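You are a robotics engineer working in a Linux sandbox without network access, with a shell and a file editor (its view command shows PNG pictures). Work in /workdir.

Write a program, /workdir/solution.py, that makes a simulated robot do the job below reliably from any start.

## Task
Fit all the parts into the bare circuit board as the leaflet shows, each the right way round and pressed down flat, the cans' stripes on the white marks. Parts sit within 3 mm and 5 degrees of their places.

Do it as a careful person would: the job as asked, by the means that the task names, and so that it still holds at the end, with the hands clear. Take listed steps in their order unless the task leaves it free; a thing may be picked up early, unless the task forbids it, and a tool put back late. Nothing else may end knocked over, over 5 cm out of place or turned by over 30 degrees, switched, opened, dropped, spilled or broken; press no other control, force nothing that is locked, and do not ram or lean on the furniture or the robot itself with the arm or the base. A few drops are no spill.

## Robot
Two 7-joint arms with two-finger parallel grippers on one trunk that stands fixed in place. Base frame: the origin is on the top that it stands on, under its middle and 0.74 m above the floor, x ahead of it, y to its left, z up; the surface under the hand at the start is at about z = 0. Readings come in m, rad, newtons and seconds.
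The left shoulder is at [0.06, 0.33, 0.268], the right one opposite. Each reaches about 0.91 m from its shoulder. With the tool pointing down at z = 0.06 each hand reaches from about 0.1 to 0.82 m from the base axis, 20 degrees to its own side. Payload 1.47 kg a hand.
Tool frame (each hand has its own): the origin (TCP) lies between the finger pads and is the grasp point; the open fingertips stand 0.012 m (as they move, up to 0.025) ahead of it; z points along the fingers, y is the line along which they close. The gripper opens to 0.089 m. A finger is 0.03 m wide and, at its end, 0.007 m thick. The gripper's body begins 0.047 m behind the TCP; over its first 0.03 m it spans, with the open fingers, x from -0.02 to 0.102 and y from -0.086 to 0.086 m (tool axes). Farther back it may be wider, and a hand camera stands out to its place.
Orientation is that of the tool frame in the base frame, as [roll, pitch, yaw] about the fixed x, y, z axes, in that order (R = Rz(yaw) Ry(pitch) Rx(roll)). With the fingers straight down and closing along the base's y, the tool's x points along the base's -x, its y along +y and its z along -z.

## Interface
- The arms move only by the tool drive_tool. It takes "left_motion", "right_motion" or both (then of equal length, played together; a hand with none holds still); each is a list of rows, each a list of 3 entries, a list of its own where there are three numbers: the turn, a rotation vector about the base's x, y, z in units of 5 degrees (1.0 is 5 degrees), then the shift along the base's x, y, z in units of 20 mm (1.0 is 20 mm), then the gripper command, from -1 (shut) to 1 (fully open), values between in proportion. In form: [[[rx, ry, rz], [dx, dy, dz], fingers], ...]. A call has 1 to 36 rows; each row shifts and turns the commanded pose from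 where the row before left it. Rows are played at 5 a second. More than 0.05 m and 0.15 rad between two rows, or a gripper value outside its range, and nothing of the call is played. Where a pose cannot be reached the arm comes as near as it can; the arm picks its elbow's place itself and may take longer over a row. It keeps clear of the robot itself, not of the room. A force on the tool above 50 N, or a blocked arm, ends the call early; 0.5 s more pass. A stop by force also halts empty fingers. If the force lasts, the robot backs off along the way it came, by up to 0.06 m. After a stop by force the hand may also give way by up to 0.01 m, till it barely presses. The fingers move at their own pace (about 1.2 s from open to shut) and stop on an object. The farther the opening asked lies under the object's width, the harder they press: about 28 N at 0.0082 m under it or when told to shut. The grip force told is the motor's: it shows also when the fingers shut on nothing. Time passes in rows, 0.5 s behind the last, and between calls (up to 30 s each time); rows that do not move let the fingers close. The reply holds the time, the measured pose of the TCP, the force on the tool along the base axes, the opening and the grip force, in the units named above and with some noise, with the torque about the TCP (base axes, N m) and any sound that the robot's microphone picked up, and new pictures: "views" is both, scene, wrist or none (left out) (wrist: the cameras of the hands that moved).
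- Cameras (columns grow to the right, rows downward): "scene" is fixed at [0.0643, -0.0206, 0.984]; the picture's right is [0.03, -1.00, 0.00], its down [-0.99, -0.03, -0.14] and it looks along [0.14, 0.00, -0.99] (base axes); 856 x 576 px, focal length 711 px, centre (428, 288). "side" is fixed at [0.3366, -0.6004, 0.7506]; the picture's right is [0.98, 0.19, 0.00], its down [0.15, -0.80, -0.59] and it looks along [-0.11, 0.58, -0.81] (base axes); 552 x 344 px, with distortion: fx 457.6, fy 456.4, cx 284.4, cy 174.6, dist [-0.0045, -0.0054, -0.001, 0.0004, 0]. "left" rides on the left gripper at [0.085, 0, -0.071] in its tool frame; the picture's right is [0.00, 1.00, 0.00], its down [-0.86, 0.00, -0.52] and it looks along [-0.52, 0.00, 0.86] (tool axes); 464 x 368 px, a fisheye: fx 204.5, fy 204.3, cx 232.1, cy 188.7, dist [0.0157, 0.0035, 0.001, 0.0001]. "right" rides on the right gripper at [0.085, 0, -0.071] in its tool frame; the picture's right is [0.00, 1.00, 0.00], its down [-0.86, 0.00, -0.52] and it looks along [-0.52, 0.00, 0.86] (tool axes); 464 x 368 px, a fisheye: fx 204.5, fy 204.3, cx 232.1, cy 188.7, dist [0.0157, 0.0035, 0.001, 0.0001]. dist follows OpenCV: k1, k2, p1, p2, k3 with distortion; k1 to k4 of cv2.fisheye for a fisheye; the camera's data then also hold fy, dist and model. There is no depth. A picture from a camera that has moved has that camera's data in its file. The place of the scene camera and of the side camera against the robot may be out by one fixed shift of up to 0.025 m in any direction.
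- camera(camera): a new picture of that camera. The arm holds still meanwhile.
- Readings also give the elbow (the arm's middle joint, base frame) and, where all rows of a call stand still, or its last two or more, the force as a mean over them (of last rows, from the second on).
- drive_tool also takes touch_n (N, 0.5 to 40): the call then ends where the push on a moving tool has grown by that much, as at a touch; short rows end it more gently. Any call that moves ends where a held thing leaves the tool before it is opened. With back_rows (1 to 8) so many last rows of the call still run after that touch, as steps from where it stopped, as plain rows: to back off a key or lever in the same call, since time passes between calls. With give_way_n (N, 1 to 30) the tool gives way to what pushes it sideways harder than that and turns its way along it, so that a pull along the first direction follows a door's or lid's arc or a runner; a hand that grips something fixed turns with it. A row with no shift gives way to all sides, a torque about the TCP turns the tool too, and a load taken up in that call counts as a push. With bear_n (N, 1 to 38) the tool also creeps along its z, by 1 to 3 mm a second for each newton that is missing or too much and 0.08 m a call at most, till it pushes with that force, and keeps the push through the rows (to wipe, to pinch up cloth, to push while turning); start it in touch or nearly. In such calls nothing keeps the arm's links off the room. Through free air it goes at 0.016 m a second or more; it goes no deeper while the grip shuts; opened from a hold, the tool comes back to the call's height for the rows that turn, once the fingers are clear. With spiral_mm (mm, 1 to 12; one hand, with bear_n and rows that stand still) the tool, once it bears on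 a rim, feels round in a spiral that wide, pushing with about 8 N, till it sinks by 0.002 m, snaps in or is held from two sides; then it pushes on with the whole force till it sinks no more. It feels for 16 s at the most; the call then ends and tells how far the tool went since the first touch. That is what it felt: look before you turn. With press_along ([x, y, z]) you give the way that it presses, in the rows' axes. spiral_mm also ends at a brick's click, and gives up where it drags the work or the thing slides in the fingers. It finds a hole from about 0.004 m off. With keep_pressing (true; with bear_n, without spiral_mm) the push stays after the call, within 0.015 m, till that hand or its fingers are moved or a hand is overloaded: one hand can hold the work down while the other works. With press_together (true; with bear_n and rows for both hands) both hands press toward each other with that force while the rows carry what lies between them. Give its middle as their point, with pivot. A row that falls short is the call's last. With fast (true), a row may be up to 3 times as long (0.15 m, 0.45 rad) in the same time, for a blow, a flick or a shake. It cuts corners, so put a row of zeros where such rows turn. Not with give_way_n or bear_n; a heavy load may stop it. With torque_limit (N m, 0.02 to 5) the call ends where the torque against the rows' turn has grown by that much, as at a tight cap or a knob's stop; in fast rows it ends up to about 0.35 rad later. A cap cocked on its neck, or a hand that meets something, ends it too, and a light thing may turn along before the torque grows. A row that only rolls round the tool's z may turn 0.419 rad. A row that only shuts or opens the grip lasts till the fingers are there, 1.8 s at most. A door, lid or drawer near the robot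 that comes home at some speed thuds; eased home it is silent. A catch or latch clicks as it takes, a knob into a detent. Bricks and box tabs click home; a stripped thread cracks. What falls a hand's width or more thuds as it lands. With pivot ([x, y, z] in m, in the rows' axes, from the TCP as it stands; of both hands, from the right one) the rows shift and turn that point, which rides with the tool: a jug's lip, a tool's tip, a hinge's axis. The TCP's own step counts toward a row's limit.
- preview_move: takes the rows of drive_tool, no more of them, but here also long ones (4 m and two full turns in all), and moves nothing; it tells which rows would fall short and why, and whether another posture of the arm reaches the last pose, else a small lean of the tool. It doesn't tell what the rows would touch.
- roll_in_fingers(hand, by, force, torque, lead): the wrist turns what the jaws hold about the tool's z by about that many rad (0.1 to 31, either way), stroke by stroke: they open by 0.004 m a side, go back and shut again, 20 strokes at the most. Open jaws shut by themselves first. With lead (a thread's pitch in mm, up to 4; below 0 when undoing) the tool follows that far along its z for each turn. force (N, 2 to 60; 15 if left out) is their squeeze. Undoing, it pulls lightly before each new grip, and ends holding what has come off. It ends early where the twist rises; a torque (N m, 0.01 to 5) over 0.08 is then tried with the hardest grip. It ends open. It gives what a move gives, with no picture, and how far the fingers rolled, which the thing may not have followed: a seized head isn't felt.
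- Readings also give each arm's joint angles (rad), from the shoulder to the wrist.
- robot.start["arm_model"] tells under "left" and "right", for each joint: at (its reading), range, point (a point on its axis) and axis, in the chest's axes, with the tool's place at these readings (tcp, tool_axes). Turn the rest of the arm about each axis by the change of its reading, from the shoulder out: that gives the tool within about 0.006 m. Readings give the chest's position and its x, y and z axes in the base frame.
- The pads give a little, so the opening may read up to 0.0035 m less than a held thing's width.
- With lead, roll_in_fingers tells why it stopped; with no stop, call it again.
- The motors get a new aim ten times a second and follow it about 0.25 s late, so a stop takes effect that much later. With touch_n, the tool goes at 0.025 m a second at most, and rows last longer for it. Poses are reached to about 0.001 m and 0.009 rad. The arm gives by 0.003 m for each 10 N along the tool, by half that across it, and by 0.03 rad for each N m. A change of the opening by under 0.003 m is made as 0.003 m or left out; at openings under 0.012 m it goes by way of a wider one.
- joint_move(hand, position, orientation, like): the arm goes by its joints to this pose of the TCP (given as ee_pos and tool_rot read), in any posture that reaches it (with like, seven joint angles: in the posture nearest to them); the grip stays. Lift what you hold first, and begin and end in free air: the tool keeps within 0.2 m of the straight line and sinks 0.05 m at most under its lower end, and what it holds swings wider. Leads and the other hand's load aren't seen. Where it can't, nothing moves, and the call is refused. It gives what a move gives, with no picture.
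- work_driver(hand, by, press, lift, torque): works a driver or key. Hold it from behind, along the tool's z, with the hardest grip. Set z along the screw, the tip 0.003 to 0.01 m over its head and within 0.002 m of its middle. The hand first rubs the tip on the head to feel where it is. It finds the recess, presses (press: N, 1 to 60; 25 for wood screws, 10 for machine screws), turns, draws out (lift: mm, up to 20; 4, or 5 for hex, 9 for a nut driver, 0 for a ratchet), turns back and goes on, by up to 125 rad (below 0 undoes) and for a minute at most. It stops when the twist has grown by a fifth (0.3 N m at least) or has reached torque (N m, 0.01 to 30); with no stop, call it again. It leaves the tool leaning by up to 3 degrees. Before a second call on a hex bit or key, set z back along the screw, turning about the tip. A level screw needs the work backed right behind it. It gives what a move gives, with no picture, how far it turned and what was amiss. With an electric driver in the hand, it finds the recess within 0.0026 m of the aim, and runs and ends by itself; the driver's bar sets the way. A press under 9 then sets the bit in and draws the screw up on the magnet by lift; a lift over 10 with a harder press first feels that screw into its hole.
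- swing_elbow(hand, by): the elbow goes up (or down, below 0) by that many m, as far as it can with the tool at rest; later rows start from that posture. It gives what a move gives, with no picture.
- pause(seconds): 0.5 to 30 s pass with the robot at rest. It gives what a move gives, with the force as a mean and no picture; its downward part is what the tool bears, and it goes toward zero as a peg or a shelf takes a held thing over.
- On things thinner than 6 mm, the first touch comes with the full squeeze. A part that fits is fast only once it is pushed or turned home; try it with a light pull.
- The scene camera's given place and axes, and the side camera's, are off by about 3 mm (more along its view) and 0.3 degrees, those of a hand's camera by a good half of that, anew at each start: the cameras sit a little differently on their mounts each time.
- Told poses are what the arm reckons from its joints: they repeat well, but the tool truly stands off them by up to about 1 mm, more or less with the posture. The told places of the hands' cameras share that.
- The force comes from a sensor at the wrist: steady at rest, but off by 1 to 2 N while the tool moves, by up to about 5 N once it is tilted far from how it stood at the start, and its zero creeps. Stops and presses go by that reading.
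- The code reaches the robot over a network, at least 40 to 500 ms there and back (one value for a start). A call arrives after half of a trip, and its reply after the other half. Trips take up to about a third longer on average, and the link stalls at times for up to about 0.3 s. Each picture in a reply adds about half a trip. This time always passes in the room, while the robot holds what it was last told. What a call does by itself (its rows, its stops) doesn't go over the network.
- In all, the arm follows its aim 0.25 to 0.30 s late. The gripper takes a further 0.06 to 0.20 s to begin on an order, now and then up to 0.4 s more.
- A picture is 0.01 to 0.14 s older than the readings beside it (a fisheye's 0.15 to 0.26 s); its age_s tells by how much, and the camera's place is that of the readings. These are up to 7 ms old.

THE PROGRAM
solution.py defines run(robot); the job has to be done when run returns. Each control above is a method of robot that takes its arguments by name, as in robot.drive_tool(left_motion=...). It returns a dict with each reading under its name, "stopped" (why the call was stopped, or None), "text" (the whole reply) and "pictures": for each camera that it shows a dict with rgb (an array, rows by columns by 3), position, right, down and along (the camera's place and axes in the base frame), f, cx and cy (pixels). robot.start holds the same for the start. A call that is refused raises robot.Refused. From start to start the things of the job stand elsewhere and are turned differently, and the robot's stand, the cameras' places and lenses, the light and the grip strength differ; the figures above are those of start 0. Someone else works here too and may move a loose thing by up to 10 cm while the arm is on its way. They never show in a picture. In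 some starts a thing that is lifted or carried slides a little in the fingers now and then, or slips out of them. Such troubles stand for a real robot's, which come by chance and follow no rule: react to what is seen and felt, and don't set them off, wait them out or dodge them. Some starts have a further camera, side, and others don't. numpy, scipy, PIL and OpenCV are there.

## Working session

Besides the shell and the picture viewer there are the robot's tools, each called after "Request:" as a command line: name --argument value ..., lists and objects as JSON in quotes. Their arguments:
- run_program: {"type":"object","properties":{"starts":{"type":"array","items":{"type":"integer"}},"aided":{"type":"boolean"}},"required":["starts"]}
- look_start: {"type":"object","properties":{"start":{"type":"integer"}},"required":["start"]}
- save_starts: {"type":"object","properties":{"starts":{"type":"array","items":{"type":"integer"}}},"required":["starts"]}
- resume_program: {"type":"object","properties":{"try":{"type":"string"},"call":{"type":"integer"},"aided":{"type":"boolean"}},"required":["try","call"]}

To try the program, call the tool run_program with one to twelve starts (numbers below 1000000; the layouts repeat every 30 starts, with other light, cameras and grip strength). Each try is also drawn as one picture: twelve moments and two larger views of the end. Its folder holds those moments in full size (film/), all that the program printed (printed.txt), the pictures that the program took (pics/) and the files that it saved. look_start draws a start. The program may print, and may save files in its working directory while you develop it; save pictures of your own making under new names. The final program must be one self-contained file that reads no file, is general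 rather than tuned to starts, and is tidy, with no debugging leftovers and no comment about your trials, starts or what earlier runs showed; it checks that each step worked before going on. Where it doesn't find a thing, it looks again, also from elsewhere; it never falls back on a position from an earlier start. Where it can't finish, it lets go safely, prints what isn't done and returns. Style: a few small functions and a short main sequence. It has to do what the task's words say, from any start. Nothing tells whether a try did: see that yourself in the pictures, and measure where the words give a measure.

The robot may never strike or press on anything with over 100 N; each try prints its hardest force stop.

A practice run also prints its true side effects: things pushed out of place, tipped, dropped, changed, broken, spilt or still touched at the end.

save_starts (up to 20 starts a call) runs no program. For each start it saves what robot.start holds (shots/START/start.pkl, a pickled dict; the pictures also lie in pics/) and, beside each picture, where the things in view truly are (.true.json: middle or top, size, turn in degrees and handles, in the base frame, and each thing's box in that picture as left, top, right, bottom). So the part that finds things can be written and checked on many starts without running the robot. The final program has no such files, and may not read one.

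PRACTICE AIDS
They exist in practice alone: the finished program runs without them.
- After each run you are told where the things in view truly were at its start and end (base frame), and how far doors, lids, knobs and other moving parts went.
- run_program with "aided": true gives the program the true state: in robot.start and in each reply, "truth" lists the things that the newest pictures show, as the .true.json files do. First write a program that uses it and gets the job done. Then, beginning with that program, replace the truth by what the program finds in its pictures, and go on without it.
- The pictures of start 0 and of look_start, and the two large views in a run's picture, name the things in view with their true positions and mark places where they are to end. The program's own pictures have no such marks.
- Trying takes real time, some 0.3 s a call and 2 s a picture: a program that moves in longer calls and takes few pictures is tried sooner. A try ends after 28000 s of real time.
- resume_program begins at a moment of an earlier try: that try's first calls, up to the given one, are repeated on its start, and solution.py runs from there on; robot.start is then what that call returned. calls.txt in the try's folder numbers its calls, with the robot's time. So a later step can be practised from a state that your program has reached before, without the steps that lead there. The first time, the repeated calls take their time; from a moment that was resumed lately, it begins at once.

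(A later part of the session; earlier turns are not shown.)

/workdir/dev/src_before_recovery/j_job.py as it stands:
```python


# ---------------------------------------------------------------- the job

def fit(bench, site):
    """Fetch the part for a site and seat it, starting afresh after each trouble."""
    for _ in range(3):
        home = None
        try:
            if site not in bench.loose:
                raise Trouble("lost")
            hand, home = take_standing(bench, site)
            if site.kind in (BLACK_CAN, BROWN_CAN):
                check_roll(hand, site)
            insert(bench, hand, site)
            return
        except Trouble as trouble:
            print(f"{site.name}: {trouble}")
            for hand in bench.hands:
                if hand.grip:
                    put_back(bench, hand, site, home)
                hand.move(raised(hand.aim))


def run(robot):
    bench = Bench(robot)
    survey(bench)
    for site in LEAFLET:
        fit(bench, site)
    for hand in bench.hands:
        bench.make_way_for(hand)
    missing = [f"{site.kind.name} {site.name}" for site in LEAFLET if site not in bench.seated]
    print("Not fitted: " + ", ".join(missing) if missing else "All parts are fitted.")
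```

```bash
cd /workdir && cat src/e_hand.py src/f_bench.py src/g_grip.py
```

```text
# ---------------------------------------------------------------- the hands

DOWN = turn(Y, 180)
WIDEST = 89 * MM
PARKED = [0.6, -0.9, -0.87, 2.2, -0.64, 1.6, -2.35]  # joint angles that turn a shoulder out of the other arm's way
Grip = namedtuple("Grip", "held width")  # held: the part's pose in the tool's frame


class Trouble(Exception):
    """A step did not go as planned."""


def pointing_down(place, yaw=0, pitch=0):
    return pose(place, turn(Z, yaw) @ turn(Y, pitch) @ DOWN)


def backed(tool, distance):
    return tool @ pose(-distance * Z)


def yaw_of(tool):
    _, _, z, w = Rotation.from_matrix(tool[:3, :3] @ DOWN.T).as_quat()
    return np.degrees(2 * np.arctan2(z, w))


def raised(tool):
    """The tool drawn back along its fingers to the height at which it travels."""
    return backed(tool, max(HUB[2] - tool[2, 3], 0) / max(-tool[2, 2], 0.5))


def fingertip(opening):
    """How far the fingertips stand ahead of the tool's origin."""
    return np.interp(opening / MM, [30, 45, 60, 89], [25, 23.7, 21, 12.5]) * MM


def fingers(opening, stroke=0):
    """The fingers' pads, shanks and links in the tool's frame, with the room they need to open by a stroke."""
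    tip, half = fingertip(opening) / MM, opening / MM / 2
    return [box(None, width, (side * half, side * (half + thick + stroke / MM / 2))[::side], (tip - back, tip - front))
            for side in (1, -1)
            for width, thick, front, back in ((30, 7, 0, 38), (19, 13, 6.5, 38), (22, 19, 38, 50), (26, 36, 50, 70))]


class Hand:
    """One arm: its readings, the pose it was last sent to, its camera's mount, and the board as it sees it."""

    def __init__(self, robot, name, side):
        self.robot, self.name, self.side = robot, name, side
        self.board, self.grip, self.asked, self.snapped = None, None, WIDEST, False
        self.rest = pointing_down([0.33, 0.55 * side, 0.30], 50 * side)
        self.read(robot.start)
        self.aim = self.tool
        self.mount = inverse(self.tool) @ told_pose(robot.start["pictures"][name])

    def read(self, reply):
        axes = Rotation.from_euler("xyz", reply[self.name + "_tool_rot"]).as_matrix()
        self.tool = pose(reply[self.name + "_ee_pos"], axes)
        self.force, self.opening = np.array(reply[self.name + "_contact_force"]), reply[self.name + "_opening"]
        self.joints = np.array(reply[self.name + "_joint angles"])
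        self.snapped |= "snap" in reply.get("text", "")

    def rows(self, goals, pace, turning):
        rows, fingers_at = [], float(np.clip(2 * self.asked / WIDEST - 1, -1, 1))
        for start, goal in zip([self.aim, *goals], goals):
            shift, angle = goal[:3, 3] - start[:3, 3], np.degrees(turn_between(start, goal))
            count = int(max(np.linalg.norm(shift) / pace, np.linalg.norm(angle) / turning)) + 1
            rows += [[(angle / 5 / count).tolist(), (shift / 0.02 / count).tolist(), fingers_at]] * count
        return rows

    def drive(self, goals, pace=40 * MM, **options):
        """Go through some poses; the reply is returned. A part that leaves the fingers is a trouble."""
        rows = self.rows(goals, pace, 8)
        for first in range(0, len(rows), 36):
            reply = self.robot.drive_tool(**{self.name + "_motion": rows[first:first + 36]}, **options)
            if reply["stopped"]:
                break
        self.read(reply)
        self.aim = self.tool if reply["stopped"] else goals[-1]
        if self.grip and self.opening < max(self.grip.width - 5 * MM, 1 * MM):
            self.grip = None
            raise Trouble("the part slipped out of the fingers")
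        return reply

    def move(self, *goals, pace=40 * MM, **options):
        """Go through some poses in free air, and check the arrival."""
        self.drive(goals, pace, **options)
        shift, angle = self.aim[:3, 3] - self.tool[:3, 3], turn_between(self.tool, self.aim)
        self.aim = nudged(self.tool, np.r_[shift.clip(-0.7 * MM, 0.7 * MM), angle.clip(-0.006, 0.006)])
        if np.linalg.norm(goals[-1][:3, 3] - self.tool[:3, 3]) > 4 * MM or np.linalg.norm(angle) > 0.06:
            raise Trouble(f"the {self.name} hand did not get where it was sent")

    def heading(self, tool):
        """The tool's yaw from the arm's own direction, in degrees along the range that the wrist can turn."""
        out = tool[:2, 3] - SHOULDERS[self.side]
        return (self.side * (yaw_of(tool) - np.degrees(np.arctan2(out[1], out[0]))) + 15) % 360 - 15

    def route(self, start, goal, hub=HUB):
        """Up, across with the fingers down, and down; a large turn is made at a hub, the way the wrist allows."""
        yaw = self.heading(pose(HUB, goal[:3, :3])) - self.heading(pose(HUB, start[:3, :3]))
        turning = [pointing_down(hub, yaw_of(start) + self.side * yaw * part) for part in (0, 1 / 3, 2 / 3, 1)]
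        leave, arrive = (pointing_down(raised(tool)[:3, 3], yaw_of(tool)) for tool in (start, goal))
        return [raised(start), leave, *(turning if abs(yaw) > 100 else []), arrive, raised(goal), goal]

    def travel(self, goal, hub=HUB):
        self.move(*self.route(self.aim, goal, hub))

    def roll_to(self, goal):
        """Go to a pose close by, rolling about the tool's axis the way the wrist allows."""
        roll = self.side * (self.heading(self.aim) - self.heading(goal))
        self.move(*(self.aim @ pose(axes=turn(Z, roll * part)) for part in (1 / 3, 2 / 3)), goal)

    def park(self):
        if np.linalg.norm((self.aim - self.rest)[:3, 3]) < 0.02:
            return
        self.travel(self.rest, hub=[0.30, 0.17 * self.side, 0.27])
        if np.abs(self.joints - PARKED).max() > 0.35:
            angles = Rotation.from_matrix(self.rest[:3, :3]).as_euler("xyz")
            with contextlib.suppress(self.robot.Refused):
                self.read(self.robot.joint_move(hand=self.name, position=self.rest[:3, 3].tolist(),
                                                orientation=angles.tolist(), like=PARKED))
                self.aim = self.tool

    def strain(self, tool):
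        """How awkward a pose is: near the arm's foot, at arm's length, or at the end of the wrist's range."""
        out = np.linalg.norm(tool[:2, 3] - SHOULDERS[self.side])
        room = min(np.linalg.norm(carried(tool, [0.1, 0, -0.07])[:2] - foot) for foot in FEET)
        wound = abs(self.heading(tool) - 165) > 160
        return 3 * max(0.25 - out, 0) + max(out - 0.62, 0) + 5 * max(0.13 - room, 0) + 0.15 * wound

    def can_reach(self, *goals):
        way = [step for start, goal in zip([self.aim, *goals], goals) for step in self.route(start, goal)]
        try:
            preview = self.robot.preview_move(**{self.name + "_motion": self.rows(way, 1, 179)})
        except self.robot.Refused:
            return False
        return "every row is in reach" in preview["text"]

    def open(self, width):
        self.grip, self.asked = None, width
        self.drive([self.aim])

    def close_on(self, frame, grip):
        """Go in over a part at a pose, feeling for what may be in the way, and close the fingers on it."""
        tool = frame @ inverse(grip.held)
        self.move(backed(tool, 8 * MM), pace=10 * MM, touch_n=8)
        self.move(tool, pace=2 * MM, touch_n=5)
        self.open(0)
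        if abs(self.opening - grip.width) > 4 * MM:
            self.open(min(max(self.opening, grip.width) + 8 * MM, WIDEST))
            raise Trouble("the fingers did not close on the part as planned")
        short = carried(inverse(self.tool), tool[:3, 3]) * [1, 0, 1]
        self.grip = Grip(pose(short) @ grip.held, self.opening)

    def fingers(self):
        return [(solid, self.tool) for solid in fingers(max(self.opening, 0))]

    def look(self):
        """A picture of the hand's camera once the arm has settled, without the fingers."""
        self.drive([self.aim] * 3)
        picture = self.robot.camera(camera=self.name)["pictures"][self.name]
        return View(picture, self.tool, self.mount).without(self.fingers())


# ---------------------------------------------------------------- the bench

LOOKOUTS = [(0.27, 0.20, 0), (0.33, 0.31, 10), (0.26, 0.33, 50), (0.32, 0.14, 0)]  # x, y and yaw of the left hand
STROKE = 4.5 * MM  # how much wider than a part the fingers open in a tight place


class Bench:
    """The two hands and what they know: the mats, the parts that stand in them by the site each is meant for,
    the holes that each stood in, and the seated parts."""

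    def __init__(self, robot):
        self.hands = [Hand(robot, "right", -1), Hand(robot, "left", 1)]
        self.mats, self.loose, self.homes, self.seated = [], {}, {}, []

    def other(self, hand):
        return self.hands[hand is self.hands[0]]

    def make_way_for(self, hand):
        self.other(hand).park()

    def parts(self, hand):
        return ([(site.kind.hull, frame) for site, frame in self.loose.items()]
                + [(site.kind.hull, hand.board @ seat(site)) for site in self.seated])

    def ground(self, hand):
        return [(box(None, 2000, 2000, (-30, 0)), pose())] + self.mats + [(solid, hand.board) for solid in HOLDER]

    def obstacles(self, hand):
        """All that a hand must keep off; behind the mats that is the room of the leaning leaflet."""
        edge = max(carried(frame, solid.corners)[:, 0].max() for solid, frame in self.ground(hand)[1:])
        leaflet = box(None, (0, 300), 1000, (-100, 320)), pose((edge + 0.03) * X, turn(Y, 30))
        return [*self.parts(hand), *self.ground(hand), leaflet]


def calibrate(hand):
    """Find the board, then fit its pose and the camera's mount to views of it from many sides."""
    for x, y in ((0.30, 0), (0.30, 0.1), (0.30, -0.1), (0.24, 0)):
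        hand.travel(pointing_down([x, y, 0.15]))
        views = [hand.look()]
        board = find_board(views[0], hand.mount)
        if board is not None:
            break
    else:
        raise Trouble("the board was not found")
    for x, y, yaw, pitch in ((0.035, 0, 0, 25), (0.035, 0, 0, -20), (0.02, 0.07, 0, 0), (0.02, -0.07, 0, 0),
                             (0.01, 0, 90, 0), (0, 0, 180, 0)):
        hand.move(pointing_down(board[:3, 3] + [x, y, 0.075], yaw * hand.side, pitch))
        views.append(hand.look())
    hand.board, hand.mount, count = fit_board(views, board, hand.mount, (6 * MM, 3 * MM, 1 * MM), 1)
    if count < 50:
        raise Trouble("the board's pads did not show well enough")


def look_round(bench, hand, lookouts):
    bench.make_way_for(hand)
    hand.asked, views = WIDEST, []
    for x, y, yaw in lookouts:
        tool = pointing_down([x, y * hand.side, HUB[2]], yaw * hand.side)
        if hand.can_reach(tool):
            hand.travel(tool)
            views.append(hand.look())
    return views


def take_stock(bench, sites, views):
    """Find the mats, and the parts for some sites that stand in them, the larger ones first."""
    bench.mats, bench.loose = find_mats(views) or bench.mats, {}
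    for site in sorted(sites, key=lambda site: -site.kind.size.prod()):
        frame = find_standing(site.kind, views, bench.mats, bench.hands[1].board) if bench.mats else None
        if frame is not None:
            bench.loose[site] = frame
            views = [view.without([(site.kind.hull, frame)]) for view in views]


def survey(bench):
    """Calibrate both hands and find the parts."""
    views = []
    for hand in bench.hands:
        bench.make_way_for(hand)
        hand.asked = WIDEST
        calibrate(hand)
        views += look_round(bench, hand, LOOKOUTS)
    take_stock(bench, LEAFLET, views)


# ---------------------------------------------------------------- gripping

Option = namedtuple("Option", "cost hand grip tools")


def grip_at(kind, place, axes):
    """The grip with the fingertips at a place on a part and the tool's axes so, centred on what the pads meet."""
    tips = pose(place, axes)
    solids = [carried(inverse(tips), solid.corners) for solid in kind.whole]
    met = [y for corners in solids for y in corners[:, 1]
           if (corners.min(0) < [13 * MM, 1, -0.5 * MM]).all() and corners[:, 0].max() > -13 * MM] or [0]
    width = max(met) - min(met)
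    return Grip(inverse(tips @ pose([0, min(met) + width / 2, -fingertip(width)])), width)


def upright_grips(kind, tip):
    """The four grips from a part's top, each with a cost; the best closes on its sides and sees its front,
    which matters most on a part that can roll."""
    return [(cost * (1 + 5 * kind.rolls), grip_at(kind, tip * Z, turn(Z, angle) @ DOWN))
            for cost, angle in ((0, 90), (0.05, 270), (0.15, 0), (0.15, 180))]


def clearance(tool, width, obstacles, stroke=STROKE):
    """The least gap between the obstacles and a hand that closes on a part of some width, or opens from it."""
    points = []
    for solid in [*fingers(width, stroke), box(None, (-20, 110), 172, (-100, -47)), box(None, (-50, 110), 172, (-200, -100))]:
        low, high = solid.corners.min(0), solid.corners.max(0)
        step = max(2.5 * MM, (high - low).min() / 8)
        ticks = [np.linspace(*ends, int((ends[1] - ends[0]) / step) + 2) for ends in zip(low, high)]
        points.append(np.stack(np.meshgrid(*ticks), -1).reshape(-1, 3))
    near = [thing for thing in obstacles if gaps(carried(tool, [0, 0, 0]), [thing]) < 0.2]
    return gaps(carried(tool, np.vstack(points)), near).min()


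def tightness(gap):
    """The cost of a gap between a hand and other things; an overlap costs most."""
    return 0.05 * max(1.5 - gap / MM, 0) + 0.5 * max(-gap / MM, 0)


def grip_options(bench, hands, grips, places):
    """Each hand with each grip, priced for holding the part at all of some places, each a pose as a hand sees it."""
    options = []
    for hand in hands:
        obstacles = bench.obstacles(hand)
        for cost, grip in grips:
            tools = [place(hand) @ inverse(grip.held) for place in places]
            if grip.width > 3 * MM and max(tool[2, 2] for tool in tools) < -0.45:
                cost += max(map(hand.strain, tools)) + 0.01 * (hand.aim[2, 3] > 0.25)
                cost += sum(tightness(clearance(tool, grip.width, obstacles)) for tool in tools)
                options.append(Option(cost, hand, grip, tools))
    return options


def choose(bench, options):
    """The cheapest of some options that its hand can reach."""
    for option in sorted(options, key=lambda option: option.cost)[:24]:
        if option.cost < 4:
            bench.make_way_for(option.hand)
            if option.hand.can_reach(*option.tools):
                return option
    raise Trouble("no grip is in reach")


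def hovering(tool):
    return backed(tool, max(0.09 - tool[2, 3], 0.03) / -tool[2, 2])


def pick_up(bench, hand, frame, grip):
    tool = frame @ inverse(grip.held)
    roomy = clearance(tool, grip.width, bench.obstacles(hand), 3 * STROKE) > 0
    hand.open(grip.width + STROKE * (1 + 2 * roomy))
    hand.travel(hovering(tool))
    hand.close_on(frame, grip)
    hand.move(backed(hand.aim, 12 * MM), pace=6 * MM)


def let_go(hand):
    hand.open(min(max(hand.opening, 0) + STROKE, WIDEST))
    hand.move(backed(hand.aim, 0.02), pace=10 * MM)
    hand.move(raised(hand.aim))


def take_standing(bench, site):
    """Look closely at a part in its mat and pick it up; the hand that holds it is returned."""
    kind, seen = site.kind, bench.loose.pop(site)
    places = [lambda hand: seen, lambda hand: hand.board @ seat(site)]
    _, hand, grip, tools = choose(bench, grip_options(bench, bench.hands, upright_grips(kind, kind.tip), places))
    hand.asked = WIDEST
    hand.travel(hovering(tools[0]))
    frame = confirm_standing(kind, seen, hand.look().without(bench.parts(hand)), hand.board)
    if frame is None or degrees_between(seen, frame) > 30:
        raise Trouble("the part does not stand as it did")
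    bench.homes[site] = frame
    pick_up(bench, hand, frame, grip)
    return hand
```

```bash
cd /workdir && cat src/h_insert.py src/i_fallen.py src/j_job.py; cat build.sh dev/z0.py dev/zdrop.py
```

```text
# ---------------------------------------------------------------- inserting

def press(hand, goal, unloaded, hardest, deepest):
    """Push down toward a pose in short steps that lean against the arm's give, until the part snaps home,
    the force passes a limit or the tool gets too deep."""
    inward = unit(SHOULDERS[hand.side] - goal[:2, 3])
    while not hand.snapped and hand.aim[2, 3] > goal[2, 3] - 0.04:
        force, miss = hand.force - unloaded, (goal - hand.tool)[:3, 3]
        if force[2] > hardest or miss[2] > deepest:
            return
        if force[2] > 2:
            step = np.r_[(0.12 * force[:2] + 0.46 * inward) * MM, -2.3 * MM, 0.7 * turn_between(hand.tool, goal)]
        else:
            step = np.r_[0.6 * miss[:2], -2.3 * MM, 0, 0, 0]
        if hand.drive([nudged(hand.aim, step)])["stopped"]:
            return


def caught(hand, unloaded):
    """Whether the held part's pins are in holes: a part that only stands on them slides aside when nudged."""
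    start = hand.tool
    light = pose(np.r_[start[:2, 3], hand.aim[2, 3] + 0.3 * MM * max((hand.force - unloaded)[2] - 2, 0)], hand.aim[:3, :3])
    hand.drive([light, light, light @ pose(5 * MM * Y)])
    moved = abs((inverse(start) @ hand.tool)[1, 3])
    hand.drive([light])
    return moved < 1.3 * MM


def approach(hand, goal):
    """Bring the held part down until its pins are a little over their holes, even if it has slid in the fingers.
    The force on the free hand is returned."""
    hand.travel(pose(0.03 * Z) @ goal)
    unloaded = hand.force
    if hand.drive([pose(14 * MM * Z) @ goal], pace=3 * MM, touch_n=5)["stopped"]:
        hand.drive([pose(7 * MM * Z) @ hand.tool])
    return unloaded


def deepest(hand):
    """How far under its goal the hand may get, as the part slides in it, before the fingertips land."""
    return np.clip(carried(inverse(hand.grip.held), fingertip(hand.grip.width) * Z)[2] - 2.5 * MM, 0, 3 * MM)


def catches(hand, aims):
    """Try the held part's pins in their holes, each time where those are likeliest after all misses so far.
    Each aim is a pose of the tool and its odds. Whenever the pins catch, the pose and the free force are yielded."""
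    shifts = level_grid(0, 4 * MM, 0.25 * MM)
    odds = np.multiply.outer([weight for _, weight in aims], (1 + ((shifts / MM) ** 2).sum(-1) / 2) ** -2.5)
    for attempt in range(25 + 5 * len(aims)):
        number, *cell = np.unravel_index(gaussian_filter(odds, (0, 2, 2)).argmax(), odds.shape)
        goal = pose(shifts[tuple(cell)]) @ aims[number][0]
        if attempt == 0 or degrees_between(hand.aim, goal) > 60:
            unloaded = approach(hand, goal)
        else:
            hand.move(pose((hand.aim - goal)[2, 3] * Z) @ goal)
        hand.snapped = False
        press(hand, goal, unloaded, 6, deepest(hand))
        tried = (hand.tool - aims[number][0])[:3, 3] * [1, 1, 0]
        if hand.snapped or caught(hand, unloaded):
            yield goal, unloaded
        odds[number] *= 1 - 0.8 * np.exp(-(np.linalg.norm(shifts - tried, axis=-1) / (0.8 * MM)) ** 4)
        hand.drive([pose(7 * MM * Z) @ hand.tool], pace=5 * MM)
    raise Trouble("the pins did not find their holes")


def aims_at(bench, hand, place, turns):
    """The tool's poses that put the held part at a place, turned by each of some angles, with the odds of each;
    only those with room for the fingers."""
    tools = {angle: place @ pose(axes=turn(Z, angle)) @ inverse(hand.grip.held) for angle in turns}
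    return [(tool, turns[angle]) for angle, tool in tools.items()
            if clearance(tool, hand.grip.width, bench.obstacles(hand), 0) > -0.5 * MM
            and (angle != 180 or hand.can_reach(tool))]


def push_home(hand, site):
    """Press on the top of a part whose pins are in their holes, with the shut fingers."""
    top = hand.board @ seat(site) @ pose(site.kind.high[2] * Z)
    goal = backed(pose(top[:3, 3], hand.aim[:3, :3]), fingertip(0))
    hand.open(0)
    hand.travel(backed(goal, 2 * PIN))
    press(hand, goal, hand.force, 41, 4 * MM)
    height = hand.tool[2, 3] - goal[2, 3]
    hand.move(raised(hand.aim))
    if not hand.snapped and abs(height) > 1.2 * MM:
        raise Trouble("the part did not go home")


def put_back(bench, hand, site):
    """Stand the held can in its holes in the mat again, to be gripped anew."""
    aims = site in bench.homes and aims_at(bench, hand, bench.homes[site], {0: 1, -8: 0.1, 8: 0.1})
    if aims:
        next(catches(hand, aims))
        bench.loose[site] = bench.homes[site]
        let_go(hand)


def check_roll(hand, site):
    """Over the site, see by its stripe how far a can has rolled in the fingers; False if the stripe can't show."""
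    if site.kind not in STRIPED or hand.grip.held[0, 1] > -0.9:
        return False
    hand.travel(pose(0.03 * Z) @ hand.board @ seat(site) @ inverse(hand.grip.held))
    view = hand.look()
    frame = roll_of_can(site.kind, hand.tool @ hand.grip.held, view)
    roll = np.degrees(turn_between(hand.grip.held, inverse(hand.tool) @ frame)[2])
    hand.grip = hand.grip._replace(held=pose(axes=turn(Z, roll)) @ hand.grip.held)
    return True


def likely_turns(hand, site, fallen):
    """The angles by which the held part may be turned from what is thought, with their odds."""
    if check_roll(hand, site):
        return {0: 1, -8: 0.05, 8: 0.05}
    if site.kind is BUZZER and fallen:
        return {angle: 1 / (1 + abs(angle) / 12) for angle in range(-84, 96, 12)}
    if site.kind.rolls:
        return {0: 1, -12: 0.08, 12: 0.08, -24: 0.06, 24: 0.06}
    return {0: 1, 180: 0.2} if fallen and site.kind in KEYED else {0: 1}


def insert(bench, hand, site, fallen):
    """Seat the held part and let go of it."""
    turns = likely_turns(hand, site, fallen)
    aims = aims_at(bench, hand, hand.board @ seat(site), turns)
    if not any(odds == 1 for _, odds in aims):
        put_back(bench, hand, site)
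        raise Trouble("the fingers have no room with the part as it sits in them")
    for goal, unloaded in catches(hand, aims):
        height = hand.tool[2, 3]
        press(hand, goal, unloaded, 41, deepest(hand))
        sunk = hand.tool[2, 3] < max(height - 1 * MM, goal[2, 3] + 3 * MM)
        if hand.snapped or (sunk and caught(hand, unloaded)):
            break
    hand.drive([hand.tool], pace=4 * MM)
    let_go(hand)
    if not hand.snapped:
        push_home(hand, site)


# ---------------------------------------------------------------- a part that has fallen

MEETING = np.array([0.28, 0, 0.17])  # where one hand gives a part to the other
FINGER_EDGE = 15 * MM
FAR_LOOKOUTS = [(0.30, 0.04, 0), (0.20, 0.04, 90), (0.16, 0.10, 90), (0.36, 0.46, 50), (0.24, 0.53, 90)]


def inspect(bench, kind, spot):
    """Look at a spot from all sides. The hand that looked and the pose of the part that lies there are returned."""
    tools = [pointing_down([*spot[:2], max(0.09, spot[2] + 0.05)], yaw) for yaw in range(0, 360, 60)]
    hand = min(bench.hands, key=lambda hand: sum(map(hand.strain, tools)))
    bench.make_way_for(hand)
    hand.asked, views = WIDEST, []
    for tool in sorted(tools, key=hand.heading):
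        if clearance(tool, WIDEST, bench.obstacles(hand), 0) > 0 and hand.can_reach(tool):
            hand.travel(tool)
            views.append(hand.look().without(bench.parts(hand)))
    return hand, confirm_lying(kind, spot, views, bench.ground(hand)) if len(views) > 1 else None


def ever_wider_views(bench, site):
    """Views in which a part may show: around where the hand was last, of the mats, and of the rest of the bench."""
    hand = min(bench.hands, key=lambda hand: np.linalg.norm(hand.tool[:3, 3] - HUB))
    x, y = np.clip(hand.tool[:2, 3], [0.22, -0.3], [0.3, 0.3])
    views = look_round(bench, hand, [(x, y * hand.side, yaw) for yaw in (0, 90, 180)])
    yield views
    views = [view for hand in bench.hands for view in look_round(bench, hand, LOOKOUTS + FAR_LOOKOUTS)]
    take_stock(bench, list(bench.loose), views)
    yield views


def search(bench, site):
    """Find a site's part wherever it lies. The hand that saw it and the part's pose are returned."""
    tried = []
    for views in ever_wider_views(bench, site):
        views = [view.without(bench.parts(bench.hands[0])) for view in views]
        spots = [spot for spot in find_lying(site.kind, views, bench.ground(bench.hands[0]))
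                 if all(np.linalg.norm((spot - old)[:2]) > 15 * MM for old in tried)]
        for spot in spots[:3]:
            hand, frame = inspect(bench, site.kind, spot)
            if frame is not None:
                return hand, frame
            tried.append(spot)
    raise Trouble("the part was not found")


def closing_axes(kind, frame):
    """The directions in a part's frame along which the fingers can close on its sides."""
    level = np.cross(frame[2, :3], Z)
    axes = [unit(level)] if kind.rolls and np.linalg.norm(level) > 0.3 else [X, Y]
    return axes + [-axis for axis in axes]


def deep_grips(kind, place, across, ahead):
    """Grips in line with a place on a part that close across and point ahead, with costs; the deeper the better."""
    depths, axes = (kind.hull.corners - place) @ ahead, np.column_stack([np.cross(across, ahead), across, ahead])
    for cost, share in ((0, 0.85), (0.15, 0.65), (0.4 + kind.rolls, 0.45)):
        yield cost, grip_at(kind, place + (depths.min() + min(share * np.ptp(depths), 0.035 * share)) * ahead, axes)


def top_grips(kind, frame):
    """Grips with which a part can be inserted."""
    return [(10 * abs(shift) + cost, grip_at(kind, tip * Z + shift * np.cross(across, -Z),
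                                             np.column_stack([np.cross(across, -Z), across, -Z])))
            for across in closing_axes(kind, frame) for shift in np.array([0, -5, 5, -10, 10]) * MM
            for cost, tip in ((0, kind.tip), (0.1, max(kind.tip, 0.5 * kind.size[2])))]


def side_grips(kind, frame):
    """Grips that leave the upper half of a part free for the other hand."""
    grips = []
    for across in closing_axes(kind, frame):
        widths = np.abs((kind.hull.corners - kind.middle) @ across)
        waist = kind.hull.corners[widths > widths.max() - 0.6 * MM, 2].min()
        share = np.clip(waist + 6 * MM * (waist > 0.3 * kind.size[2]), 0.45 * kind.size[2], 0.65 * kind.size[2])
        place = np.r_[kind.middle[:2], share - FINGER_EDGE]
        grips += [(0.3 + cost, grip) for cost, grip in deep_grips(kind, place, across, np.cross(-Z, across))]
    return grips


def any_grips(kind, frame):
    """Grips that only serve to lift a part out of where it lies."""
    grips, down = [], -frame[2, :3]
    for across in [axis for axis in closing_axes(kind, frame) + [Z, -Z] if abs(axis @ down) < 0.8]:
        for lean, shift in itertools.product((0, -25, 25), np.array([0, -7, 7, -13, 13]) * MM):
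            ahead = turn(across, lean) @ unit(down - (down @ across) * across)
            grips += [(1 + cost + 20 * abs(shift) + abs(lean) / 250 + 0.3 * abs(across[2]), grip) for cost, grip
                      in deep_grips(kind, kind.middle + shift * np.cross(across, ahead), across, ahead)]
    return grips


def lay_down(bench, hand, kind):
    """Lay the held part on its side, in the most open place on the mats or the board."""
    bench.make_way_for(hand)
    held, obstacles = hand.grip.held, bench.obstacles(hand)
    spots = np.vstack([carried(frame, level_grid(0, 45 * MM, 45 * MM)).reshape(-1, 3) for _, frame in bench.mats]
                      + [carried(hand.board, np.outer([-0.04, 0, 0.04], X))])
    crowding = np.maximum(0.07 - gaps(spots + 10 * MM * Z, [*bench.parts(hand), obstacles[-1]]), 0)
    corners = np.vstack([carried(held, solid.corners) for solid in kind.whole]
                        + [solid.corners for solid in fingers(hand.grip.width)])
    options = []
    for number in np.argsort(crowding + 0.05 * np.linalg.norm(spots - HUB, axis=1))[:4]:
        for yaw, pitch in itertools.product(range(0, 360, 90), (0, 30, 60)):
            axes = pointing_down(HUB, yaw, pitch)[:3, :3]
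            foot = np.r_[(axes @ carried(held, kind.middle))[:2], (corners @ axes[2]).min()]
            tool = pose(spots[number] - foot, axes)
            cost = 20 * crowding[number] + abs(tool[2, :3] @ held[:3, 2]) + pitch / 300 + hand.strain(tool)
            cost += tightness(clearance(pose(3 * MM * Z) @ tool, hand.grip.width, obstacles))
            options.append(Option(cost, hand, hand.grip, [tool]))
    tool = choose(bench, options).tools[0]
    hand.travel(pose(0.02 * Z) @ tool)
    hand.drive([pose(-2 * MM * Z) @ tool], pace=2.5 * MM, touch_n=5)
    let_go(hand)


def hand_over(bench, giver, site):
    """Show a part that is held by its sides to the other hand, which takes it by its top and is returned."""
    kind, taker = site.kind, bench.other(giver)
    giver.travel(pose(MEETING, turn(X, -45 * giver.side)) @ pointing_down([0, 0, 0], 270 * giver.side))
    frame = giver.tool @ giver.grip.held
    tip = max(kind.tip, carried(inverse(giver.grip.held), -FINGER_EDGE * X)[2] + 1.5 * MM)
    over = pose(carried(frame, (kind.high[2] + 0.03) * Z), turn(X, -45 * taker.side))
    try:
        taker.asked, views = WIDEST, []
        taker.travel(backed(over @ pose(axes=DOWN), 0.12))
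        for yaw in range(0, 360, 90):
            taker.roll_to(over @ pointing_down([0, 0, 0], yaw * taker.side))
            views.append(taker.look())
        frame = confirm_held(kind, frame, giver.tool[:3, 2], views)
        places = [lambda hand: frame, lambda hand: hand.board @ seat(site)]
        _, _, grip, tools = min(grip_options(bench, [taker], upright_grips(kind, tip), places), key=lambda way: way.cost)
        taker.roll_to(backed(tools[0], kind.high[2] - tip + 20 * MM))
        taker.open(grip.width + 2 * STROKE)
        taker.close_on(frame, grip)
        giver.open(min(giver.opening + 3 * STROKE, WIDEST))
    finally:
        for hand in (taker, giver):
            hand.drive([backed(hand.aim, 0.03)], pace=10 * MM)
        for hand in (taker, giver):
            hand.drive([backed(hand.aim, 0.12)])
    giver.park()
    return taker


def take_lying(bench, site, seer, seen):
    """Pick up a part that lies anyhow; the hand that then holds it by its top is returned."""
    kind = site.kind
    places = [lambda hand: hand.board @ inverse(seer.board) @ seen, lambda hand: hand.board @ seat(site)]
    from_top = grip_options(bench, bench.hands, top_grips(kind, seen), places)
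    from_side = grip_options(bench, bench.hands, side_grips(kind, seen), places[:1])
    anyhow = grip_options(bench, bench.hands, any_grips(kind, seen), places[:1])
    best = choose(bench, from_top + from_side + anyhow)
    pick_up(bench, best.hand, places[0](best.hand), best.grip)
    if any(best is option for option in anyhow):
        raise Trouble("the part has to be laid in the open first")
    return best.hand if any(best is option for option in from_top) else hand_over(bench, best.hand, site)


# ---------------------------------------------------------------- the job

def free_hands(bench, kind):
    """Draw both hands back, and lay down a part that one of them still holds."""
    for hand in bench.hands:
        if not hand.grip and hand.tool[2, 3] < HUB[2] - 0.01:
            hand.drive([raised(hand.aim)])
    for hand in bench.hands:
        if hand.grip:
            lay_down(bench, hand, kind)


def fetch_and_insert(bench, site):
    if site in bench.loose:
        return insert(bench, take_standing(bench, site), site, fallen=False)
    hand, frame = search(bench, site)
    place = hand.board @ seat(site)
    if np.linalg.norm((frame - place)[:3, 3]) > 1.5 * MM or degrees_between(frame, place) > 8:
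        insert(bench, take_lying(bench, site, hand, frame), site, fallen=True)


def fit(bench, site):
    """Seat a site's part, starting afresh after each trouble."""
    for _ in range(8):
        try:
            free_hands(bench, site.kind)
            fetch_and_insert(bench, site)
            bench.seated.append(site)
            return
        except Trouble as trouble:
            print(f"{site.kind.name} {site.name}: {trouble}")
    with contextlib.suppress(Trouble):
        free_hands(bench, site.kind)


def run(robot):
    bench = Bench(robot)
    survey(bench)
    for site in LEAFLET:
        fit(bench, site)
    for hand in bench.hands:
        hand.park()
    missing = [f"{site.kind.name} {site.name}" for site in LEAFLET if site not in bench.seated]
    print("Not fitted: " + ", ".join(missing) if missing else "All parts are fitted.")
#!/bin/sh
# usage: build.sh [dev files...]
cat src/[a-y]_*.py "$@" > solution.py && python3 -c "import ast;ast.parse(open('solution.py').read())" && wc -l solution.py


# ================= dev tracing
import pickle,sys,time,traceback
np.set_printoptions(precision=1,suppress=True,linewidth=200)
LOG=[];OUT=open('trace.txt','w');STATE=dict(t=0,truth=[],site=None);SHORT=[]
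def P(*a): print('[%4.0f]'%STATE['t'],*a,file=OUT,flush=True)
def desc(F,ref=None):
    ref=pose(axes=turn(Z,-90)) if ref is None else ref
    return '%s%s'%((F[:3,3]-ref[:3,3])*1000,np.degrees(turn_between(ref,F)))
def wrap(name,after=None,before=None,owner=None):
    f=getattr(owner,name) if owner else globals()[name]
    def w(*a,**k):
        if before: before(*a,**k)
        r=f(*a,**k)
        if after: after(r,*a,**k)
        return r
    if owner: setattr(owner,name,w)
    else: globals()[name]=w
class Spy:
    def __init__(s,robot): s.r=robot;s.start=robot.start;s.Refused=robot.Refused;s.n=0
    def __getattr__(s,name):
        f=getattr(s.r,name)
        def call(**k):
            s.n+=1
            try: r=f(**k)
            except s.Refused as e: P('REFUSED',name,e);raise
            STATE['t']=r.get('time',STATE['t']);STATE['reply']=r
            if r.get('truth'): STATE['truth']=r['truth']
            if r.get('stopped'): P('STOPPED',s.n,r['stopped'][:150])
            for l in r['text'].split('\n'):
                if l.startswith('heard') and 'snap' not in l: P(l[:100])
            if name=='preview_move' and 'every row is in reach' not in r['text']: P('PREVIEW',r['text'][:300].replace('\n',' '))
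            return r
        return call
def _look(view,hand):
    c=sys._getframe(2).f_code.co_name;c=sys._getframe(3).f_code.co_name if c=='<listcomp>' else c;r=STATE['reply']
    LOG.append(dict(tag=(STATE['site'],c),arm=hand.name,pictures=r['pictures'],truth=r.get('truth'),tool=view.tool,opening=hand.opening,mount=hand.mount,board=hand.board,grip=hand.grip and tuple(hand.grip),time=STATE['t'],n=hand.robot.n,
        loose={s.name:f for s,f in STATE['bench'].loose.items()},seated=[s.name for s in STATE['bench'].seated],mats=[(s.corners.max(0)[:2]*2,f) for s,f in STATE['bench'].mats]))
wrap('look',_look,owner=Hand)
wrap('__init__',lambda r,b,robot:STATE.update(bench=b),owner=Bench)
wrap('calibrate',lambda r,h:P('cal',h.name,desc(h.board),h.mount[:3,3]*1000))
def _fit(b,site): STATE['site']=site.name;STATE['tries']=0;STATE['notes']=[];P('=====',site.name,'call',b.hands[0].robot.n)
def _fitted(r,b,site):
    if STATE['tries']!=1 or STATE['notes'] or site not in b.seated: SHORT.append('%s:%d%s'%(site.name,STATE['tries'],','.join(STATE['notes'])))
wrap('fit',_fitted,_fit)
wrap('choose',lambda r,b,o:P('choose',r.hand.name,[(round(float(x.cost),2),x.hand.name[0],round(x.hand.heading(x.tools[0])),round(x.grip.width*1000))+(('*',) if x is r else ()) for x in sorted(o,key=lambda o:o[0])[:3]],round(r.cost,2)))
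def near_truth(p,d=0.02): return [(t['name'][:12],t['yaw'],np.round(np.array(t['centre'])*1000).tolist()) for t in STATE['truth'] if np.linalg.norm(np.array(t['centre'])-p)<d]
wrap('confirm_standing',lambda r,k,seen,v,b:P('confirm',desc(seen),'->',r is not None and desc(r)))
wrap('close_on',lambda r,h,f,g:P('closed %.1f %.1f'%(g.width*1000,h.opening*1000),(h.grip.held-g.held)[:3,3]*1000,h.force),owner=Hand)
wrap('roll_of_can',lambda r,k,f,v:P('roll',desc(r,f),near_truth(r[:3,3],.025)))
wrap('find_lying',lambda r,k,v,g:P('spots',[np.round(s*1000).tolist() for s in r]))
wrap('confirm_lying',lambda r,k,s,v,g:P('lying',len(v),r is not None and (carried(r,k.middle)*1000,'axis',r[:3,2]*100,'up',r[2,:3]*100),near_truth(s,.03)))
wrap('confirm_held',lambda r,k,f,a,v:P('held',desc(inverse(f)@r,pose()),near_truth(r[:3,3],.03)))
wrap('lay_down',lambda r,b,h,k:P('laid',h.tool[:3,3]*1000))
def _caught(r,h,un): P('  caught' if r else '  free')
wrap('caught',_caught)
def _press(r,h,goal,un,hard,deep):
    STATE['tries']+=hard<10;T=h.board@seat([s for s in LEAFLET if s.name==STATE['site']][0])
    if h.grip: at=desc(h.tool@h.grip.held,T)
    else: at='top';STATE['notes'].append('top')
    P(' press',hard,'SNAP'*h.snapped,at,' '.join('%.1f/%.0f'%((p-goal[:3,3])[2]*1000,f-un[2]) for p,f in STATE['path']))
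wrap('press',_press,lambda *a,**k:STATE.update(path=[]))
wrap('read',lambda r,h,reply:STATE.setdefault('path',[]).append((h.tool[:3,3],h.force[2])),owner=Hand)
def _trouble(s,*a):
    Exception.__init__(s,*a);P('TROUBLE',*a,[f.name for f in traceback.extract_stack()[-8:-1] if f.name not in('w','run','<module>','_run_code')])
Trouble.__init__=_trouble
_run=run
def run(robot):
    spy=Spy(robot);t=time.process_time()
    try: _run(spy)
    finally:
        pickle.dump(LOG,open('log.pkl','wb'));print(' '.join(SHORT),'cpu %.0f'%(time.process_time()-t))
# dev only: let chosen parts go in mid-carry
_travel=Hand.travel;DONE=set();RNG=np.random.default_rng(SEED)
def _drop_travel(self,goal,hub=HUB):
    if self.grip and STATE['site'] in DROP and STATE['site'] not in DONE:
        DONE.add(STATE['site']);rows=self.rows(self.route(self.aim,goal,hub)[:-2],40*MM,8);k=int(RNG.integers(1,len(rows)-1))
        rows=[[a,b,c if i<k else (self.opening+.008)/WIDEST*2-1] for i,(a,b,c) in enumerate(rows)][:k+2]
        for i in range(0,len(rows),36): self.read(self.robot.drive_tool(**{self.name+'_motion':rows[i:i+36]}))
        self.aim=self.tool;self.grip=None;P('DROPPED at',self.tool[:3,3]*1000);STATE['notes'].append('drop')
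        raise Trouble('forced drop')
    return _travel(self,goal,hub)
Hand.travel=_drop_travel
if ONLY: 
    def _run(robot):
        b=Bench(robot);survey(b)
        for s in LEAFLET:
            if s.name in ONLY: fit(b,s)
```

```bash
cd /workdir && cat dev/t.py dev/v26.py dev/sub.py; ls runs | tail -20; ls runs/027_start1
```

```text
import pickle,sys,glob,time
for f in sorted(glob.glob('/workdir/src/[a-y]_*.py')): exec(compile(open(f).read(),f,'exec'))
np.set_printoptions(precision=2,suppress=True,linewidth=200)
SRC=dict(K1=(.198,-.223),BZ=(.198,.163),T2=(.198,.225),J1=(.198,.287),C5=(.198,-.285),C6=(.198,-.347),F1=(.26,.225),F2=(.26,.287),C1=(.26,.163),C2=(.322,.225),C3=(.322,.287),U1=(.26,-.223),Q1=(.322,-.232),Q2=(.322,-.338),C4=(.26,-.347),L1=(.26,-.291),T1=(.322,.16))
SITE={s.name:s for s in LEAFLET}
def pics(run): return [r for r in pickle.load(open('/workdir/runs/%s/log.pkl'%run,'rb')) if r.get('tag') and r.get('pictures')]
g=lambda r:list(r['pictures'].values())[0]
def tool(r,arm): return pose(r[arm+'_ee_pos'],Rotation.from_euler('xyz',r[arm+'_tool_rot']).as_matrix())
def sheet(ims,cols,f):
    n=max(i.shape[0] for i in ims);m=max(i.shape[1] for i in ims);rows=-(-len(ims)//cols);M=np.zeros((rows*n,cols*m,3),np.uint8)
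    for k,i in enumerate(ims): M[k//cols*n:k//cols*n+i.shape[0],k%cols*m:k%cols*m+i.shape[1]]=i
    cv2.imwrite(f,M[...,::-1])
def overlay(kind,frame,view,n=300,others=(),margin=0.004,text=None,gamma=0.75):
    mid=carried(frame,kind.middle);ahead=unit(mid-view.place);a=unit(np.cross(ahead,view.axes[:,1]));b=np.cross(ahead,a)
    t=np.linspace(-1,1,n)*(kind.radius+margin);P=mid+np.dstack(np.meshgrid(t,t))@np.array([a,b])
    im=(255*(np.clip(view.sample(P),0,255)/255)**gamma).astype(np.uint8);rays=unit(P-view.place)
    for sol,fr,col in [(kind.whole,frame,(0,255,255))]+[(s,f,(255,0,255)) for s,f in others]:
        f=cast(sol,fr,view.place,rays)[0].reshape(n,n);e=np.zeros((n,n),bool);e[1:]|=f[1:]!=f[:-1];e[:,1:]|=f[:,1:]!=f[:,:-1]
        im[e]=(0.45*im[e]+0.55*np.array(col)).astype(np.uint8)
    if text: im=np.ascontiguousarray(im);cv2.putText(im,text,(3,14),0,0.45,(255,255,0),1)
    return im
import os
CAL=pickle.load(open('/workdir/dev/cal.pkl','rb')) if os.path.exists('/workdir/dev/cal.pkl') else {}
def home(k): return pose([*SRC[k],MAT_TOP],turn(Z,-90))
def wire(view,things,scale=2,gamma=0.7):
    im=np.ascontiguousarray(cv2.resize((255*(view.rgb/255)**gamma).astype(np.uint8),None,fx=scale,fy=scale,interpolation=cv2.INTER_CUBIC))
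    for s,F in things:
        C=s.corners;on=np.abs(C@s.normals.T-s.offsets)<2e-5
        for i in range(len(C)):
            for j in range(i):
                if (on[i]&on[j]).sum()>=2:
                    p=view.pixels(carried(F,np.linspace(C[i],C[j],12)));cv2.polylines(im,[((p+.5)*scale*16-8).astype(np.int32)],False,(255,255,0),1,cv2.LINE_AA,4)
    return im
def evid(kind,frame,view,n=110):
    mid=carried(frame,kind.middle);view=view.weighed(kind,mid);ahead=unit(mid-view.place);a=unit(np.cross(ahead,view.axes[:,1]));b=np.cross(ahead,a)
    t=np.linspace(-1,1,n)*(kind.radius+.004);P=mid+np.dstack(np.meshgrid(t,t))@np.array([a,b])
    im=np.clip(view.sample(P),0,255).astype(np.uint8);f=cast(kind.body,frame,view.place,unit(P-view.place))[0].reshape(n,n)
    mats=np.array([kind.materials.index(s.material) for s in kind.body]);r,c=view.cells(P)
    E=np.where(f>=0,view.evidence[mats[f//6],r,c],view.evidence[mats].max(0)[r,c])*view.open[r,c]
    e=np.repeat(np.clip((E+2)*64,0,255).astype(np.uint8)[...,None],3,2)
    m=np.zeros((n,n),bool);m[1:]|=f[1:]//6!=f[:-1]//6;m[:,1:]|=f[:,1:]//6!=f[:,:-1]//6;e[m]=(255,0,0)
    return np.vstack([im[::-1,::-1],e[::-1,::-1]])
NOM=pose([.085,0,-.071],Rotation.from_matrix(np.array([[0,1,0],[-.856,0,-.517],[-.517,0,.856]]).T).as_matrix())
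def view_of(r,mount=None):
    return View(g(r),r['tool'],r['mount'] if mount is None else mount).without([(s,r['tool']) for s in fingers(max(r['opening'],0))])
def recal(run):
    L=pics(run);out={}
    for arm in('left','right'):
        V=[view_of(r,NOM) for r in L if r['arm']==arm and r['tag'][1]=='calibrate']
        out[arm]=fit_board(V,pose([.245,-.03,.0196],turn(Z,-90)),NOM,(6*MM,3*MM,1*MM),1)
    for r in L: r['board'],r['mount']=out[r['arm']][:2]
    return L,out
def dsc(F,ref): return '%s%s'%(((F[:3,3]-ref[:3,3])*1000).round(1),np.degrees(turn_between(ref,F)).round(1))
TRUE_BOARD=pose([.245,-.03,.02],turn(Z,-90))
exec(open('/workdir/dev/t.py').read())
ims=[]
def crop(kind,F,v,n=230,edges=True):
    mid=carried(F,kind.middle);a=unit(mid-v.place);b=unit(np.cross(a,Z));c=np.cross(a,b)
    t=np.linspace(-1,1,n)*(kind.radius+.003);P=mid+np.dstack(np.meshgrid(t,t))@np.array([b,c])
    im=np.ascontiguousarray((255*(np.clip(v.sample(P),0,255)/255)**.7).astype(np.uint8))
    if edges:
        f=cast(kind.whole,F,v.place,unit(P-v.place))[0].reshape(n,n);e=np.zeros((n,n),bool);e[1:]|=f[1:]!=f[:-1];e[:,1:]|=f[:,1:]!=f[:,:-1]
        im[e]=(0.6*im[e]+0.4*np.array((0,255,255))).astype(np.uint8)
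    return im
if __name__=='__main__':
  for run in('020_start1','020_start2','025_start1','026_start3'):
    for r in pics(run):
        if r['tag'][1]=='take_standing':
            s=SITE[r['tag'][0]];v=view_of(r);T=min([home(k) for k in SRC if SITE[k].kind is s.kind],key=lambda F:np.linalg.norm((F-r['tool'])[:2,3]))
            T=r['board']@inverse(TRUE_BOARD)@T
            F=confirm_standing(s.kind,T,v,r['board']);d=unit((v.place-T[:3,3])*[1,1,0])
            print(run[:3],s.name,r['arm'][0],'%.1f %.1f'%((F-T)[:3,3]@d*1000,(F-T)[:3,3]@np.cross(Z,d)*1000),end=' | ')
            if s.name=='C5': ims+=[crop(s.kind,T,v,edges=False),crop(s.kind,T,v)]
    print()
  sheet(ims,4,'v/a.png')
def sub(p,*pairs):
    p='/workdir/src/'+p if not p.startswith('/') else p;s=open(p).read()
    for a,b in pairs:
        assert s.count(a)==1,(p,a,s.count(a));s=s.replace(a,b)
    open(p,'w').write(s)
def between(p,a,b,new):
    p='/workdir/src/'+p;s=open(p).read();i=s.index(a);j=s.index(b,i) if b else len(s)
    open(p,'w').write(s[:i]+new+s[j:])
016_start4
017_start5
017_start6
017_start9
018_start1
018_start2
019_start1
019_start2
019_start3
019_start7
020_start1
020_start2
020_start7
021_start7
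022_start7
023_start2
024_start1
025_start1
026_start3
027_start1
calls.txt
film
film.png
log.pkl
pics
printed.txt
solution.py
trace.txt
```

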